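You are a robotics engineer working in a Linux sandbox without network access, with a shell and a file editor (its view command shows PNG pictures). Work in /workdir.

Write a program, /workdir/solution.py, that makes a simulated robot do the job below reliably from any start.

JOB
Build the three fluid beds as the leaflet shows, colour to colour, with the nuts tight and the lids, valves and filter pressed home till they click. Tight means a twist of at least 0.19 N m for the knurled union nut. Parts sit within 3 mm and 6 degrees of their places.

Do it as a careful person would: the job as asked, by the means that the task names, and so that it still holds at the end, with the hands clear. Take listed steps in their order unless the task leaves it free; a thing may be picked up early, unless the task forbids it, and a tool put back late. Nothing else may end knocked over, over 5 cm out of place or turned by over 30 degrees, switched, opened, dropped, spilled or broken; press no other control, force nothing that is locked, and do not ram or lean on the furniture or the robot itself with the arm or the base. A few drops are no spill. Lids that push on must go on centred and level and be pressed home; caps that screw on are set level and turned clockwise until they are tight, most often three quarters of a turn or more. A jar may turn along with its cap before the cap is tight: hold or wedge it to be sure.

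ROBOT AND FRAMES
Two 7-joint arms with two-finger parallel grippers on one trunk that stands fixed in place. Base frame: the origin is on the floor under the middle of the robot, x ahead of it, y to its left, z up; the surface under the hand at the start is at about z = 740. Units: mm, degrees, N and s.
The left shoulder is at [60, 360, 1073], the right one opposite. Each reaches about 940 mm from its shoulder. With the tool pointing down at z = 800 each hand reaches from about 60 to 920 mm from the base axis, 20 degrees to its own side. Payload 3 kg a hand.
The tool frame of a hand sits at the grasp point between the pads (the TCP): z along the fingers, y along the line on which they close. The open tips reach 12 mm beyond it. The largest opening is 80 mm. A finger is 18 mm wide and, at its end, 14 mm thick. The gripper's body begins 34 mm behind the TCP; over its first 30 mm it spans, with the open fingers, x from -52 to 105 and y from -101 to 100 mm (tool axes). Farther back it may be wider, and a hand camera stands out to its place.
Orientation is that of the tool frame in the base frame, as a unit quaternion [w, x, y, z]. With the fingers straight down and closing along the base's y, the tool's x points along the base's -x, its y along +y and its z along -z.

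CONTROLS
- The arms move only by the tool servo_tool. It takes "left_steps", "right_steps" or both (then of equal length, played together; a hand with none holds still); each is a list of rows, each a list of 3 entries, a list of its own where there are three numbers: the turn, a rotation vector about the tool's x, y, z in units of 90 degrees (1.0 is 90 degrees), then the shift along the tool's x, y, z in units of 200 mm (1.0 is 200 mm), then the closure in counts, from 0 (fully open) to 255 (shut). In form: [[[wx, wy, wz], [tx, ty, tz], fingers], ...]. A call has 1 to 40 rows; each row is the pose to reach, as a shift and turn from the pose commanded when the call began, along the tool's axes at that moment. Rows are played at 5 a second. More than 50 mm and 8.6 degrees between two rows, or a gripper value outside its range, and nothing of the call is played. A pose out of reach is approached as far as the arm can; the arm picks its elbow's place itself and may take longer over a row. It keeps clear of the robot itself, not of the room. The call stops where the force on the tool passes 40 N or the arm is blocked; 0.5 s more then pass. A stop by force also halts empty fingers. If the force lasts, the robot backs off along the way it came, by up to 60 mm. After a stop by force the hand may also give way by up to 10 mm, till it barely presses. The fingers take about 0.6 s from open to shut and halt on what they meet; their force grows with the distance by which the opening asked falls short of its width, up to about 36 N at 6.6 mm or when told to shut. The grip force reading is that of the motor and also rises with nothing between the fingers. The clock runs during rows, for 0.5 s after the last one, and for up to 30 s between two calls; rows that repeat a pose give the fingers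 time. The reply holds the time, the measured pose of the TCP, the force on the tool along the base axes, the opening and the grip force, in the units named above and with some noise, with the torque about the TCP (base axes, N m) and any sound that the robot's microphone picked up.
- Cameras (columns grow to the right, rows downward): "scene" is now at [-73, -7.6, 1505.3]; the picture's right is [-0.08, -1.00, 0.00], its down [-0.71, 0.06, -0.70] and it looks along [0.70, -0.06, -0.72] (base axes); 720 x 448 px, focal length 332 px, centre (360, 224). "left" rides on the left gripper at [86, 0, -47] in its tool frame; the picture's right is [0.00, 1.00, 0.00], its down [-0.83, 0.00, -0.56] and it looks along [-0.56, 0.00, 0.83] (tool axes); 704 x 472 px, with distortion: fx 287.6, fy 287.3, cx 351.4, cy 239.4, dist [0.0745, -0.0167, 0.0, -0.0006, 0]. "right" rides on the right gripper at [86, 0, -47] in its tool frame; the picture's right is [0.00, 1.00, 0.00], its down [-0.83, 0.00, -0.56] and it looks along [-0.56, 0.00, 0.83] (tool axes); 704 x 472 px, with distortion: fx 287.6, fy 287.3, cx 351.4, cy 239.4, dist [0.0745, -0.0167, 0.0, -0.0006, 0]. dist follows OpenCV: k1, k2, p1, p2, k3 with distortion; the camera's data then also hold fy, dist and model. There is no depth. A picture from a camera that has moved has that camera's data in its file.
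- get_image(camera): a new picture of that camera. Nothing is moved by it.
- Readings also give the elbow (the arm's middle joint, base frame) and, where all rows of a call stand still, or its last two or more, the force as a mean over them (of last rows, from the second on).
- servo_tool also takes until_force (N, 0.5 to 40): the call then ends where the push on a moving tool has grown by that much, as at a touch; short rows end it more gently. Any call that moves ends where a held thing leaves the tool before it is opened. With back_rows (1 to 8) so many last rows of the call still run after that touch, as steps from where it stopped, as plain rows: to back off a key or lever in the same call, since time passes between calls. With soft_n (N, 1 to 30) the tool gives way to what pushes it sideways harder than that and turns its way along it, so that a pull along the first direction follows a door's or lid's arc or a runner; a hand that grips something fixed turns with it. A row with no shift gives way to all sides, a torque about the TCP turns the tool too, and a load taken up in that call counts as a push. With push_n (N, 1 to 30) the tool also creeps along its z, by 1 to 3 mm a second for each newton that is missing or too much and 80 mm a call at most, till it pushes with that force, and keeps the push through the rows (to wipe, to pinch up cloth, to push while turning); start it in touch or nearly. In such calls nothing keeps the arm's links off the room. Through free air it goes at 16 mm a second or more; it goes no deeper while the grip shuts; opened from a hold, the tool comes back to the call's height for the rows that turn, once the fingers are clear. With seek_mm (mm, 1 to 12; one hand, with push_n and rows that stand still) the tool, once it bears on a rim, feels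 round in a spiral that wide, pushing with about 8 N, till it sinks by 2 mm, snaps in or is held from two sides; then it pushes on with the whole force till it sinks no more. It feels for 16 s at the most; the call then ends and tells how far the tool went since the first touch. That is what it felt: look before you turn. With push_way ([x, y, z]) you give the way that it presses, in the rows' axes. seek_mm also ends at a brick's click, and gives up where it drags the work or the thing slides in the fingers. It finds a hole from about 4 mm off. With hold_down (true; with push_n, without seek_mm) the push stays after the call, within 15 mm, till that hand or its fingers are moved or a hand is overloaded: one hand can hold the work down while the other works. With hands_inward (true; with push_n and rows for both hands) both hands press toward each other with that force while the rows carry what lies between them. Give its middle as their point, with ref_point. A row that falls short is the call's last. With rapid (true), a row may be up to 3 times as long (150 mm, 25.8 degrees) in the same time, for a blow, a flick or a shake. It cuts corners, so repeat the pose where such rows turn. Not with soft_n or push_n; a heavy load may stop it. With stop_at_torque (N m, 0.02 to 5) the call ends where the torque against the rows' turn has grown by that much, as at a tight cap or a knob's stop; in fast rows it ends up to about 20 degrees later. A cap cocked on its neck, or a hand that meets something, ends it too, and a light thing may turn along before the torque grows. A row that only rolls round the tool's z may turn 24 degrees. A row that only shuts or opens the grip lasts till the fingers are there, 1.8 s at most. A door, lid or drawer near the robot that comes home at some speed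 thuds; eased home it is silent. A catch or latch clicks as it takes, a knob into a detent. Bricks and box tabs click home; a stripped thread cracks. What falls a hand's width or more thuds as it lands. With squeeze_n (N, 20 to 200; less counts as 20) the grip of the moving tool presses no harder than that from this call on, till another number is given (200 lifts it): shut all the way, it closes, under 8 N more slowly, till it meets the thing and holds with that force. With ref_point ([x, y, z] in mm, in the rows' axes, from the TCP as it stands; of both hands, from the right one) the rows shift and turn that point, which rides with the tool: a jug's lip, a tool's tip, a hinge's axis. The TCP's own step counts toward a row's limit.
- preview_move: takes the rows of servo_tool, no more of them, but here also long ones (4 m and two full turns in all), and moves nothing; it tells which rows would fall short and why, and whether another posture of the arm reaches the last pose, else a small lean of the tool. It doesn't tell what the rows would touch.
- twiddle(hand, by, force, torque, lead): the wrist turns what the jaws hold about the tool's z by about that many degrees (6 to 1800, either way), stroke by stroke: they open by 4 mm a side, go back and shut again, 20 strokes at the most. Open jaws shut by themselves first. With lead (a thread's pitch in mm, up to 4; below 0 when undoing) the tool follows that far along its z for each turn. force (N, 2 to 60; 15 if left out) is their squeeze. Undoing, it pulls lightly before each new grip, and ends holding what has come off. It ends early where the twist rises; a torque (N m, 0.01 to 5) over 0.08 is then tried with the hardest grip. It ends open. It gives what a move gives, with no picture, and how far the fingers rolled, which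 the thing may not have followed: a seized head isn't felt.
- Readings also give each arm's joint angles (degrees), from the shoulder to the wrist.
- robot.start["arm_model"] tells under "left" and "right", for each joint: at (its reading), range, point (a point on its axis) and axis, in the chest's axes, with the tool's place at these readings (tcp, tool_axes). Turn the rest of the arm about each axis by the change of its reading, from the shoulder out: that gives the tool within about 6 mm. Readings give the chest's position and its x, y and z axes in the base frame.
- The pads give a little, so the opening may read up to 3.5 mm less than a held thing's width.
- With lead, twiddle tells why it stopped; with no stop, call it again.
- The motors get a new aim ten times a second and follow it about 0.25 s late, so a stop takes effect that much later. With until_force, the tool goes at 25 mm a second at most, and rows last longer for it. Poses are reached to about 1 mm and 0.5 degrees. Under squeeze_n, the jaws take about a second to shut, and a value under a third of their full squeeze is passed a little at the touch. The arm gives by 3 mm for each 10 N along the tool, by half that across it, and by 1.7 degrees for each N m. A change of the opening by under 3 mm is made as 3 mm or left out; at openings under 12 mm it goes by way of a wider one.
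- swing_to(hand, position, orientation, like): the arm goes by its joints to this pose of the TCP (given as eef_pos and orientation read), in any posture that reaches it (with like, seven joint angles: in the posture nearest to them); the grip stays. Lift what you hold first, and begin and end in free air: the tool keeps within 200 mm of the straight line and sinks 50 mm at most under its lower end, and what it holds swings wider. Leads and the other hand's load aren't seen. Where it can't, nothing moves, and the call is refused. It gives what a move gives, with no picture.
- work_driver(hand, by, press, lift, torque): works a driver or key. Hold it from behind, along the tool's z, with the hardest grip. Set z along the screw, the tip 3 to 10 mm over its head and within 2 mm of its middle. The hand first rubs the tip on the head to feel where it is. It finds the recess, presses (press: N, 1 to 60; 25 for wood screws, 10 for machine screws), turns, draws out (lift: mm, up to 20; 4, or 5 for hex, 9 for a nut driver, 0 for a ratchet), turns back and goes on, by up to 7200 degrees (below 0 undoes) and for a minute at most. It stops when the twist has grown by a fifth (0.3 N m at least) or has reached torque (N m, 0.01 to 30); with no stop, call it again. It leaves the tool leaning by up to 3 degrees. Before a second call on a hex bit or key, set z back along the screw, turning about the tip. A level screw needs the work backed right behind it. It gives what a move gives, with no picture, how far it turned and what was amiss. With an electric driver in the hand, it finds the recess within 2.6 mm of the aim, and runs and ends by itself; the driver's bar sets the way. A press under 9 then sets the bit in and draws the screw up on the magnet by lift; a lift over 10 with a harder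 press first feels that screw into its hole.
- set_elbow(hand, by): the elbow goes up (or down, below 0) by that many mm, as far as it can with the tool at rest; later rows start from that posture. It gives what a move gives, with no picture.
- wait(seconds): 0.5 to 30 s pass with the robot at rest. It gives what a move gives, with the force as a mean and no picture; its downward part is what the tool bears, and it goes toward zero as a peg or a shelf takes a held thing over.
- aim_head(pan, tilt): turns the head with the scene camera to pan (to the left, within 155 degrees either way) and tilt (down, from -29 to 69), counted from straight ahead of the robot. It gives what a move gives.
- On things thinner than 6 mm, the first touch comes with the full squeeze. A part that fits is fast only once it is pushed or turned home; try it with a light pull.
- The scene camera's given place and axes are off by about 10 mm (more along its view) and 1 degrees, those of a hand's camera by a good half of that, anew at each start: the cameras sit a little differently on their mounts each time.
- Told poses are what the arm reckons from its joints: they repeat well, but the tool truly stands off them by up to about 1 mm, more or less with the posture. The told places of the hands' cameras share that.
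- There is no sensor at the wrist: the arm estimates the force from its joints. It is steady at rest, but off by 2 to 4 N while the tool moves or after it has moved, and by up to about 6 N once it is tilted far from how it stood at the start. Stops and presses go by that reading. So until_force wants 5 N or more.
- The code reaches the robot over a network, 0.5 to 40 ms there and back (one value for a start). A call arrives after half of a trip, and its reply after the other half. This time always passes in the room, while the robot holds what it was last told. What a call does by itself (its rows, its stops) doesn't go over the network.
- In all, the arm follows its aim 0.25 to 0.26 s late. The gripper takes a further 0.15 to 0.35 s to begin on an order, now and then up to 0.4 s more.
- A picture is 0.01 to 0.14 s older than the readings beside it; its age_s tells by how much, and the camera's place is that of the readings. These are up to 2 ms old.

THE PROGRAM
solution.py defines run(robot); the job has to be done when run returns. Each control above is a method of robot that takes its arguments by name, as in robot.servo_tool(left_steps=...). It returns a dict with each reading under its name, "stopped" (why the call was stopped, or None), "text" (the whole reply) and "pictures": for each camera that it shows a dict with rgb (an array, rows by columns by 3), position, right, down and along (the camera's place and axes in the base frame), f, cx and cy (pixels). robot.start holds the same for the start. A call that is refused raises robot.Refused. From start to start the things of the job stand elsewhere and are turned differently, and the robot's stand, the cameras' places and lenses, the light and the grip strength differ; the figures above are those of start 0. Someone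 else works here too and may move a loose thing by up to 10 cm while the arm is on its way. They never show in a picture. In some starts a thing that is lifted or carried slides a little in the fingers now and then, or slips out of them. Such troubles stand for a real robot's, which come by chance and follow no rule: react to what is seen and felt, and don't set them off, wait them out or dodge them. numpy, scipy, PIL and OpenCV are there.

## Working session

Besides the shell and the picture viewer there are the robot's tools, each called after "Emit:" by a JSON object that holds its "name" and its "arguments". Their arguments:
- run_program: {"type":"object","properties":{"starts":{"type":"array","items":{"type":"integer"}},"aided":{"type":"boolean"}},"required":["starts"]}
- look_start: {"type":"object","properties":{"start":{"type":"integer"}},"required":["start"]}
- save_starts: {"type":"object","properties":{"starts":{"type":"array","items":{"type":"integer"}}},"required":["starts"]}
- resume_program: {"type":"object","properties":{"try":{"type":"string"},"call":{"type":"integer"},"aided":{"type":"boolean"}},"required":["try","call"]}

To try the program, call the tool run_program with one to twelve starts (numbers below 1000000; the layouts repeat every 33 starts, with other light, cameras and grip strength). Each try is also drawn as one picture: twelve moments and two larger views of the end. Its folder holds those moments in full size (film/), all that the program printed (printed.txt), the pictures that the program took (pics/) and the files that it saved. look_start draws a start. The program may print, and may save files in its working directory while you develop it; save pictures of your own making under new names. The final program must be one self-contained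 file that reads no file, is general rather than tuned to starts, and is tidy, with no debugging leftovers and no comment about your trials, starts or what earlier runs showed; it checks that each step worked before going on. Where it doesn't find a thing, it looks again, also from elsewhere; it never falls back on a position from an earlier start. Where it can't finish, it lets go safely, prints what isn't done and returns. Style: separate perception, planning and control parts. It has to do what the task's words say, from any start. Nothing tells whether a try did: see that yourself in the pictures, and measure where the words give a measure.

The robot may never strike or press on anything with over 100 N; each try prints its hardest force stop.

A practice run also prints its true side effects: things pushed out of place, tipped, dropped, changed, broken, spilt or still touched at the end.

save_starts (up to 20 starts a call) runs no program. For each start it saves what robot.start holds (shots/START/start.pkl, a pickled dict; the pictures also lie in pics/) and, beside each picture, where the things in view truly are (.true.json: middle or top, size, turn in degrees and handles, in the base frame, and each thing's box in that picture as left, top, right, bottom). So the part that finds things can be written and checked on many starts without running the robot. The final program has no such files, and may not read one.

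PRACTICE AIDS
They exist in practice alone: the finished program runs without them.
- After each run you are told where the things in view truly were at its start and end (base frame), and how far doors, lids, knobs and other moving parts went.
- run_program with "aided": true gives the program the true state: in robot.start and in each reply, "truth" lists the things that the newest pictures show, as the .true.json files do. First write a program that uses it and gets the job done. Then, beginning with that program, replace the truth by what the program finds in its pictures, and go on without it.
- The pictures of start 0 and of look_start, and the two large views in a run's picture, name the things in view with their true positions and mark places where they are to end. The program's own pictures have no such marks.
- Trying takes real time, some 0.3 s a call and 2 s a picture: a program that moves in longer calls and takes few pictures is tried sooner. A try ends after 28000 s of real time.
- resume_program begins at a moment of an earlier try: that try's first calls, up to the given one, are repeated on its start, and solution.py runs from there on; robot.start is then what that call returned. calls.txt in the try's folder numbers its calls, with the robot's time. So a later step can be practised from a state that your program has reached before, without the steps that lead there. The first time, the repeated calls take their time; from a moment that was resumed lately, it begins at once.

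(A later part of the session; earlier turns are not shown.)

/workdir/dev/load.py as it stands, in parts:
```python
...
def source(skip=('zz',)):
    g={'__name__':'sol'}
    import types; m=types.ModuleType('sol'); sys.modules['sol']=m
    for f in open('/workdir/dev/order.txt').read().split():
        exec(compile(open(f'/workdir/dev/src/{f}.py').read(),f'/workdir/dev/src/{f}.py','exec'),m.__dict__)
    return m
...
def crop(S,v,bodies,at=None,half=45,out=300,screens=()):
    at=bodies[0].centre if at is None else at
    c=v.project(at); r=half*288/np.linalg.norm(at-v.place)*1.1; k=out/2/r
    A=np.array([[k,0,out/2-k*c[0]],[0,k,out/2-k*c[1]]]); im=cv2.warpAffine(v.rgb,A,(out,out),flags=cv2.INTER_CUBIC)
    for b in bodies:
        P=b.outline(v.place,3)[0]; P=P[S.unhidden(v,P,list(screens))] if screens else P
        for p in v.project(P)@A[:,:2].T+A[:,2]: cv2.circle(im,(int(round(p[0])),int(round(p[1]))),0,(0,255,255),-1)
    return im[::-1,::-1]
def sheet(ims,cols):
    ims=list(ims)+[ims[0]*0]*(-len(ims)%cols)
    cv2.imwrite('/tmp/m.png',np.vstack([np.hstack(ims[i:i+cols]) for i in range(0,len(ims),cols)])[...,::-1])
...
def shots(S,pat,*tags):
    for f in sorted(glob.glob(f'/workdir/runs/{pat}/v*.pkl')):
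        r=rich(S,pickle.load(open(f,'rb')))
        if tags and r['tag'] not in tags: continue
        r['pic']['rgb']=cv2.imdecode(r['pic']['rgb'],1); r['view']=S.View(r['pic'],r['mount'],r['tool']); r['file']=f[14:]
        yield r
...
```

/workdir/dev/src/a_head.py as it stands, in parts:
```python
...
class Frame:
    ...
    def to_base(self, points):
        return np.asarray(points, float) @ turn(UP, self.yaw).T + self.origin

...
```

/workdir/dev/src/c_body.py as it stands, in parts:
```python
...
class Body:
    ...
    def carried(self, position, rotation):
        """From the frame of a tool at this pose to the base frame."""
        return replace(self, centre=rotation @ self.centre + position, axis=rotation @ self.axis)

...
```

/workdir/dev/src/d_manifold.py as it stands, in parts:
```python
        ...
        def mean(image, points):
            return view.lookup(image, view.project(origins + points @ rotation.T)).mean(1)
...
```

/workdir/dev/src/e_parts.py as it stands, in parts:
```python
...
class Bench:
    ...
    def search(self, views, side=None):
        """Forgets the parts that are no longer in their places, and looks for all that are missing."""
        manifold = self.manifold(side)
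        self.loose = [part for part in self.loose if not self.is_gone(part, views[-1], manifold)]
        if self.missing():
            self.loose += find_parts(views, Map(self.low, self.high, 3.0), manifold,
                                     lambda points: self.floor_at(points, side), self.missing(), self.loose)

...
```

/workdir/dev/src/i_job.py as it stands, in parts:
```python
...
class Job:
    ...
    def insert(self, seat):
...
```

View /workdir/runs/019_start6/film.png

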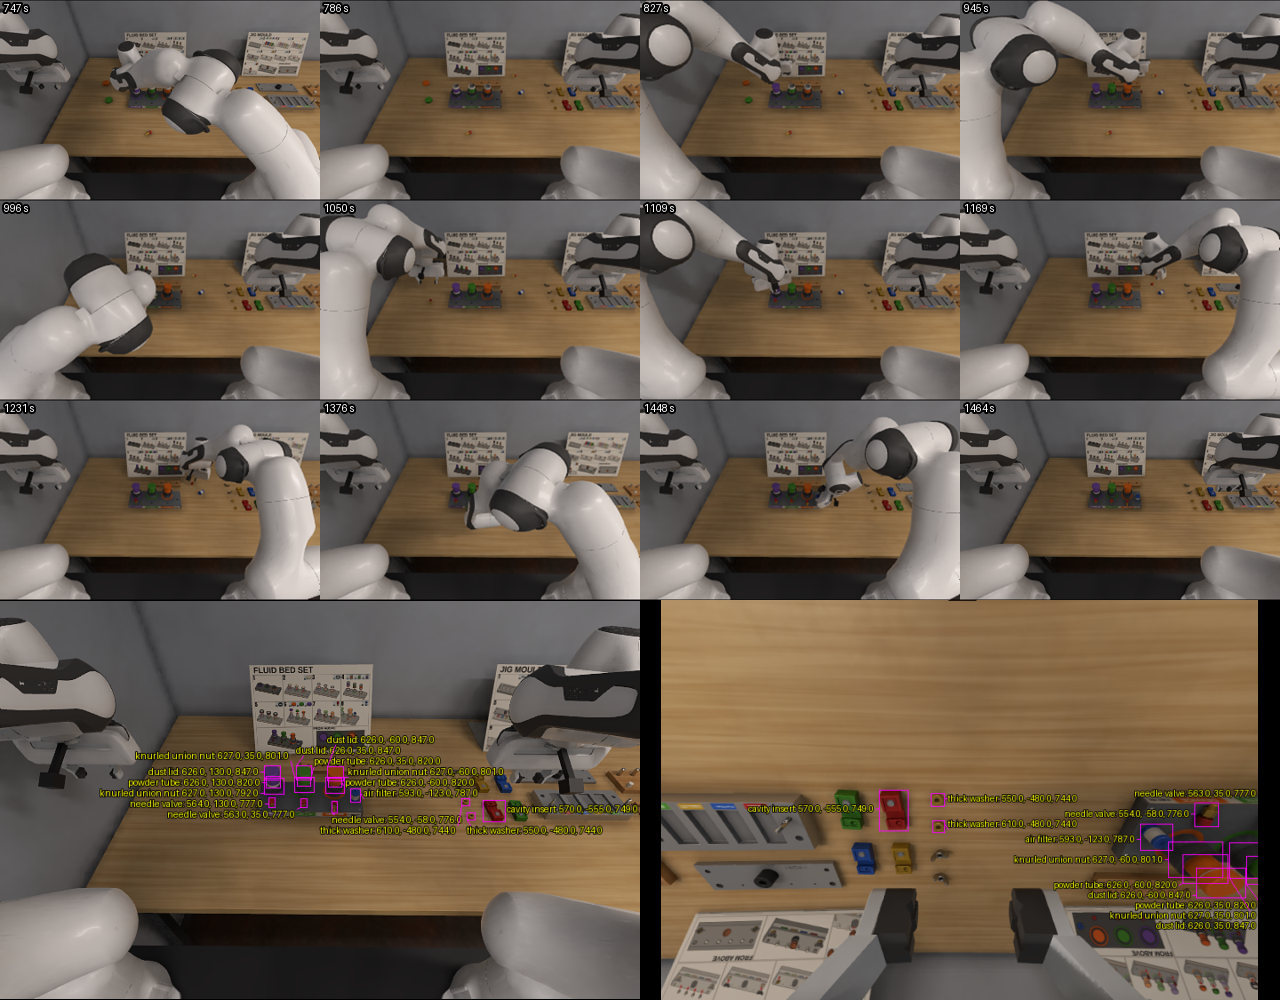

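```bash
cd /workdir/dev
grep -n "40 N\|STOP" ../runs/019_start6/log.txt | grep -v until_f | cut -c1-330; cat > /tmp/a.py <<'EOF'
import sys; sys.path.insert(0,'/workdir/dev')
from load import *
S=source(); ims=[]
for r in shots(S,'019_start6'):
    if r['n'] not in (587,644,762,806,851,690,726,728,753,662,771,823): continue
    v=r['view']; p,R,w=r['tool']
    b=r['held'].carried(p,R) if r['held'] else r['subject'] if r['tag']=='take' else S.replace(r['subject'],centre=r['frame'].to_base(r['subject'].centre))
    im=crop(S,v,[b],half=32,out=330).copy(); cv2.putText(im,str(r['n']),(4,16),0,.5,(255,255,0)); ims.append(im)
sheet(ims,4)
EOF
rm -f /tmp/m.png; python /tmp/a.py
```

```text
40: 590    992    TEXT clock: 991.5 | left_eef_pos: [553.1, 121.6, 796.6] | left_orientation: [0.318, -0.183, 0.928, 0.061] | left_contact_force: [0.5, 2.6, 10.3] | left_mean force: [-0.35, -0.05, 9.23] | left_moment: [0.09, 0.09, 0.0] | left_width: 16.8 | left_gripper_force: 36.0 | left_joint angles: [86.7, 47.8, -53.5, 137.5, 
127: 649   1089    TEXT clock: 1089.3 | left_eef_pos: [557.9, 129.7, 793.1] | left_orientation: [0.297, -0.14, 0.944, 0.035] | left_contact_force: [-2.0, -11.4, 6.8] | left_mean force: [0.15, -1.53, 8.98] | left_moment: [-0.19, 0.07, 0.04] | left_width: 16.8 | left_gripper_force: 36.1 | left_joint angles: [78.6, 44.1, -43.9, 138
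152: 669   1117        . servo l 3 [565.9 129.1 808.3] F [0.2 1.1 1.9] Mz -0.03 w 9.3 q [   6   28   17  125  -16   29 -160] STOP stopped in row 3 (left hand): the force on the tool passed its limit at 40 N (the readings are from after the stop); the commanded pose is now the measured one heard: snap
307: 765   1289      . servo r 5 [555.6  34.9 782.7] F [ 0.3 -0.2  1.5] Mz -0.06 w 16.8 q [ 88  56 -51 121 -30  -6  94] STOP stopped in row 5 (right hand): it sank and bears again, or is held from two sides; the commanded pose is now the measured one heard: snap
308: 765   1289    TEXT clock: 1288.6 | left_eef_pos: [400.1, 440.5, 1050.1] | left_orientation: [0.001, 0.001, 1.0, 0.0] | left_contact_force: [0.4, 0.5, 0.7] | left_mean force: [-0.5, 0.89, 1.17] | left_moment: [0.02, 0.01, 0.0] | left_width: 60.0 | left_gripper_force: 0.1 | left_joint angles: [-12.8, -34.7, -0.5, 155.1, -0.3,
382: 809   1376    TEXT clock: 1375.5 | left_eef_pos: [400.0, 440.3, 1050.2] | left_orientation: [0.001, 0.002, 1.0, 0.001] | left_contact_force: [-1.3, 1.4, 1.4] | left_mean force: [-1.15, 1.15, 1.66] | left_moment: [-0.24, -0.01, -0.02] | left_width: 60.0 | left_gripper_force: 0.1 | left_joint angles: [-12.8, -34.7, -0.5, 155.
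447: 854   1448      . servo r 5 [ 591.2 -127.   791.7] F [ 4.8  6.  -3.1] Mz 0.29 w 24.6 q [  20   32    0  122   98   31 -140] STOP stopped in row 5 (right hand): it sank and bears again, or is held from two sides; the commanded pose is now the measured one heard: snap
448: 854   1448    TEXT clock: 1448.4 | left_eef_pos: [400.1, 440.6, 1049.8] | left_orientation: [0.001, 0.001, 1.0, 0.0] | left_contact_force: [-0.8, 0.7, 2.0] | left_mean force: [0.15, 1.06, 1.2] | left_moment: [-0.04, -0.1, -0.04] | left_width: 60.0 | left_gripper_force: 0.1 | left_joint angles: [-12.7, -34.7, -0.5, 155.0, -0
```

View /tmp/m.png

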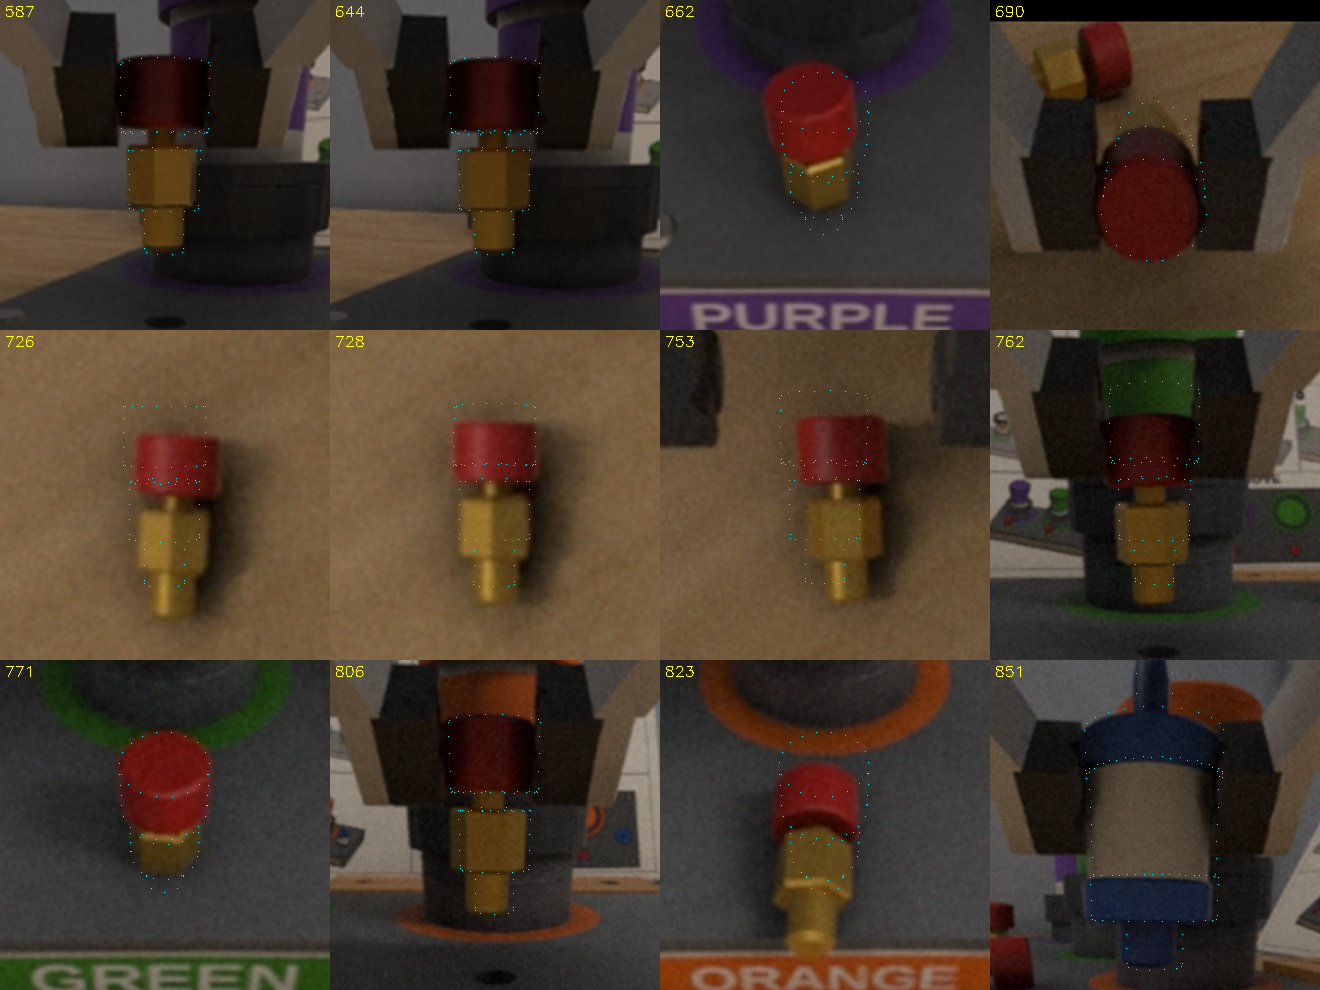

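```bash
cd /workdir; grep -A14 "inhand.*lid" runs/018_start6/log.txt | cut -c1-150 | sed 's/ q \[.*\]//' | head -48; sed -n 143,153p runs/019_start6/log.txt | cut -c1-150| sed 's/ q \[.*\]//'; cat > /tmp/b.py <<'EOF'
import numpy as np
rng=np.random.default_rng(0)
s=np.arange(-5,5.01,.25); O=np.stack(np.meshgrid(s,s),-1).reshape(-1,2)
def sim(prior,w,d,cap,true):
    out=[]
    for k in range(600):
        t=rng.normal(0,true); c=prior.copy()
        for n in range(1,60):
            p=O[c.argmax()]+rng.normal(0,.4,2)
            if np.hypot(*(p-t))<cap: break
            c*=1-d*np.exp(-(((O-p)**2).sum(1)/w**2)**2)
        out.append(n)
    return np.mean(out).round(1),np.percentile(out,[90,98]).round()
for sp in [(1.5,.7),(2.2,1.1),(3,1.5)]:
  r2=((O/sp)**2).sum(1)
  for name,pr in [('g',np.exp(-r2/2)),('t',1/(1+r2)**2)]:
    for w,d in [(1,.8),(1.3,.8),(1.3,.6)]:
        print(sp,name,w,d,sim(pr,w,d,.8,(1.3,.7)),sim(pr,w,d,.6,(1.0,.6)),sim(pr,w,d,1.0,(2,.7)))
EOF
python /tmp/b.py | sed 's/np.float64//g; s/array//g'
```

```text
 491    811      inhand purple lid [-0.1  0.  12.7] -> [-0.9  0.6 12.5] swing 0.0 tilt 0.3 true [627.0, 130.0, 877.0] tilt 0 err [ 1.3 -0.4 -1.9]
 491    811      lined aim [627.6 129.9 847.9] nominal [627.5 129.9 847.7] depth 11.0
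 492    812       . servo l 4 [626.1 129.3 874.8] F [0.  0.4 1.1] Mz -0.08 w 45.9 
 493    814       . servo l 3 [627.2 129.4 873.6] F [0.3 0.5 2.5] Mz -0.06 w 45.9 
 494    815       . servo l 3 [626.3 129.1 874.8] F [ 0.  -0.1  1. ] Mz 0.0 w 45.9 
 495    816       . servo l 3 [626.4 129.1 874.8] F [ 0.  -0.1  1.1] Mz 0.0 w 45.9 
 496    817       . servo l 3 [626.5 129.2 874.6] F [0.2 0.1 2. ] Mz 0.05 w 45.9 
 497    820       . servo l 10 until_f [627.1 129.  859.3] F [-0.9  1.2  5.9] Mz -0.05 w 45.9 
 498    821       . servo l 3 [627.7 129.3 859.3] F [-2.7  2.6 14. ] Mz -0.06 w 45.9 
 499    822       . servo l 3 [627.8 129.4 858. ] F [-3.9  3.5 19.8] Mz -0.12 w 45.9  heard: snap
 500    823       . servo l 2 [627.3 129.2 858.5] F [ 0.7 -0.2  2.8] Mz -0.09 w 45.9 
 501    823       . servo l 1 [627.4 129.2 858.5] F [ 0.4 -0.5  2.8] Mz -0.09 w 45.9 
 502    825       . servo l 2 [627.4 129.2 858.5] F [ 0.6 -0.3  2.4] Mz -0.09 w 55.8 
 503    826       . servo l 2 [626.9 129.8 881.2] F [ 0.4  0.9 -0.4] Mz 0.03 w 55.8 
 503    826    check purple lid [ 0.  95.  79.5] t0 h0
--
 519    848      inhand green lid [ 0.3  0.  12.6] -> [-0.3  0.8 12.6] swing 0.2 tilt 0.2 true [627.0, 35.0, 875.0] tilt 0 err [ 0.6  0.2 -0.5]
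 519    848      lined aim [627.5  35.  847.8] nominal [627.5  34.9 847.7] depth 11.0
 520    850       . servo l 4 [627.5  33.5 874.2] F [-0.3  1.1  0.7] Mz 0.01 w 45.9 
 521    851       . servo l 3 [627.3  34.6 874.4] F [-0.8  0.7  0.4] Mz 0.01 w 45.9 
 522    852       . servo l 3 [627.3  34.6 874.4] F [-0.6  0.6  0.4] Mz 0.0 w 45.9 
 523    853       . servo l 3 [627.6  33.5 874. ] F [-0.1  1.2  0.6] Mz 0.0 w 45.9 
 524    854       . servo l 3 [626.3  34.4 875.4] F [0.  0.5 0. ] Mz 0.02 w 45.9 
 525    856       . servo l 10 until_f [627.3  34.2 860.5] F [0.7 0.7 2. ] Mz 0.02 w 45.9 STOP stopped in row 9 (left 
 526    857       . servo l 3 [627.5  34.  860.3] F [0.9 1.8 8.9] Mz 0.02 w 45.9 
 527    858       . servo l 3 [627.7  34.  860. ] F [-1.6  3.6 16.3] Mz 0.03 w 45.9 
 528    860       . servo l 3 [627.8  34.2 859.1] F [-4.   4.7 22.1] Mz -0.03 w 45.9  heard: snap
 529    861       . servo l 3 [626.8  34.4 859.1] F [0.5 1.  2.1] Mz 0.07 w 45.9 
 530    862       . servo l 1 [626.9  34.4 859.1] F [0.2 1.  1.9] Mz 0.06 w 45.9 
 531    863       . servo l 2 [626.9  34.3 859.1] F [-0.1  0.8  1.6] Mz 0.06 w 55.8 
 532    864       . servo l 2 [626.6  34.2 880.8] F [0.4 0.9 0.9] Mz -0.03 w 55.8 
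--
 552    895      inhand orange lid [-0.5 -0.  12.6] -> [-0.9  0.8 12.5] swing 0.5 tilt 0.4 true [627.0, -59.0, 876.0] tilt 0 err [ 0.7  0.  -1.1]
 552    895      lined aim [627.6 -59.8 848.1] nominal [627.5 -60.1 847.7] depth 11.0
 553    896       . servo l 4 [626.7 -60.7 874.2] F [0.  0.8 1.3] Mz 0.05 w 45.9 
 554    897       . servo l 3 [626.8 -60.7 874.2] F [0.2 1.  1.7] Mz 0.07 w 45.9 
 555    898       . servo l 3 [626.8 -60.7 874.2] F [0.2 1.  1.7] Mz 0.08 w 45.9 
 556    900       . servo l 3 [626.6 -60.3 874.4] F [0.2 0.1 1.4] Mz 0.17 w 45.9 
 557    901       . servo l 3 [626.6 -60.3 874.5] F [0.3 0.6 1.2] Mz 0.11 w 45.9 
 558    903       . servo l 10 until_f [627.  -60.6 859.7] F [-0.6  1.4  3.7] Mz -0.08 w 45.9 
 559    904       . servo l 3 [627.3 -60.8 859.5] F [-1.6  2.7  9.6] Mz -0.08 w 45.9 
 560    906       . servo l 3 [627.4 -60.8 859.5] F [-3.8  4.7 16.9] Mz -0.07 w 45.9 
 561    907       . servo l 3 [627.5 -60.9 859.2] F [-5.3  4.3 23.2] Mz -0.1 w 45.9 
 562    908       . servo l 3 [628.  -61.1 857.1] F [-5.9  4.7 25.8] Mz -0.06 w 45.9  heard: snap
 563    909       . servo l 3 [626.9 -60.6 857.2] F [1.7 0.1 1.5] Mz -0.05 w 45.9 
 564    910       . servo l 1 [626.8 -60.7 857.2] F [1.8 0.4 1.5] Mz -0.06 w 45.9 
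 565    911       . servo l 2 [626.7 -60.7 857.2] F [0.1 0.2 1.3] Mz -0.04 w 56.1 
 662   1103        look inspect
 662   1103      seen valve [563.8 130.1 779.7] t11 h74 rise 2.6 true [564.0, 131.0, 779.0] tilt 6 err [-0.2 -0.9  0.7]
 662   1103     tamp valve [563.8 130.1 779.7] t11 h74
 663   1104        . servo l 2 [561.5 129.9 872.4] F [-0.4 -1.7  1.1] Mz 0.03 w 0.0 
 664   1109        . servo l 21 [563.4 129.8 873. ] F [-0.2  0.4  1.2] Mz -0.07 w 0.0 
 665   1111        . servo l 8 [563.7 129.7 821.5] F [0.  1.  1.3] Mz 0.01 w 0.0 
 666   1112        . servo l 3 [564.1 130.2 816.3] F [0.4 0.4 2.4] Mz 0.05 w 0.0 
 667   1114        . servo l 22 until_f [564.8 130.  809.8] F [0.7 0.6 1.5] Mz -0.03 w 0.0 STOP stopped in row 
 668   1116        . servo l 3 [564.6 129.2 809.5] F [-0.3  0.9  9.7] Mz -0.09 w 0.0 
 669   1117        . servo l 3 [565.9 129.1 808.3] F [0.2 1.1 1.9] Mz -0.03 w 9.3 STOP stopped in row 3 (left h
 670   1118        . servo l 1 [565.8 128.9 808.3] F [0.3 0.5 1.3] Mz -0.01 w 0.0 
(1.5, 0.7) g 1 0.8 ((5.7), ([13., 26.])) ((8.8), ([23., 56.])) ((6.8), ([17., 42.]))
(1.5, 0.7) g 1.3 0.8 ((6.0), ([14., 27.])) ((12.6), ([41., 59.])) ((6.1), ([15., 27.]))
(1.5, 0.7) g 1.3 0.6 ((6.4), ([15., 34.])) ((10.3), ([27., 59.])) ((7.6), ([19., 48.]))
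(1.5, 0.7) t 1 0.8 ((5.6), ([14., 25.])) ((8.8), ([21., 59.])) ((6.4), ([16., 28.]))
(1.5, 0.7) t 1.3 0.8 ((7.1), ([16., 52.])) ((13.6), ([59., 59.])) ((5.9), ([13., 23.]))
(1.5, 0.7) t 1.3 0.6 ((7.5), ([19., 37.])) ((12.8), ([54., 59.])) ((6.6), ([16., 30.]))
(2.2, 1.1) g 1 0.8 ((5.2), ([12., 23.])) ((13.2), ([44., 59.])) ((5.7), ([13., 26.]))
(2.2, 1.1) g 1.3 0.8 ((7.8), ([21., 50.])) ((18.5), ([59., 59.])) ((5.6), ([12., 24.]))
(2.2, 1.1) g 1.3 0.6 ((6.6), ([15., 44.])) ((16.6), ([59., 59.])) ((5.5), ([12., 25.]))
(2.2, 1.1) t 1 0.8 ((5.3), ([11., 23.])) ((10.5), ([32., 59.])) ((5.9), ([14., 27.]))
(2.2, 1.1) t 1.3 0.8 ((7.0), ([16., 55.])) ((16.2), ([59., 59.])) ((5.3), ([12., 23.]))
(2.2, 1.1) t 1.3 0.6 ((6.1), ([15., 33.])) ((11.5), ([38., 59.])) ((6.3), ([14., 29.]))
(3, 1.5) g 1 0.8 ((5.6), ([13., 29.])) ((15.2), ([53., 59.])) ((5.5), ([12., 25.]))
(3, 1.5) g 1.3 0.8 ((10.1), ([31., 59.])) ((24.6), ([59., 59.])) ((5.6), ([13., 25.]))
(3, 1.5) g 1.3 0.6 ((9.8), ([26., 59.])) ((21.4), ([59., 59.])) ((5.6), ([12., 24.]))
(3, 1.5) t 1 0.8 ((5.4), ([12., 25.])) ((12.9), ([47., 59.])) ((6.1), ([14., 28.]))
(3, 1.5) t 1.3 0.8 ((7.7), ([19., 55.])) ((19.3), ([59., 59.])) ((5.3), ([12., 24.]))
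(3, 1.5) t 1.3 0.6 ((6.3), ([14., 42.])) ((16.6), ([59., 59.])) ((5.4), ([12., 26.]))
```

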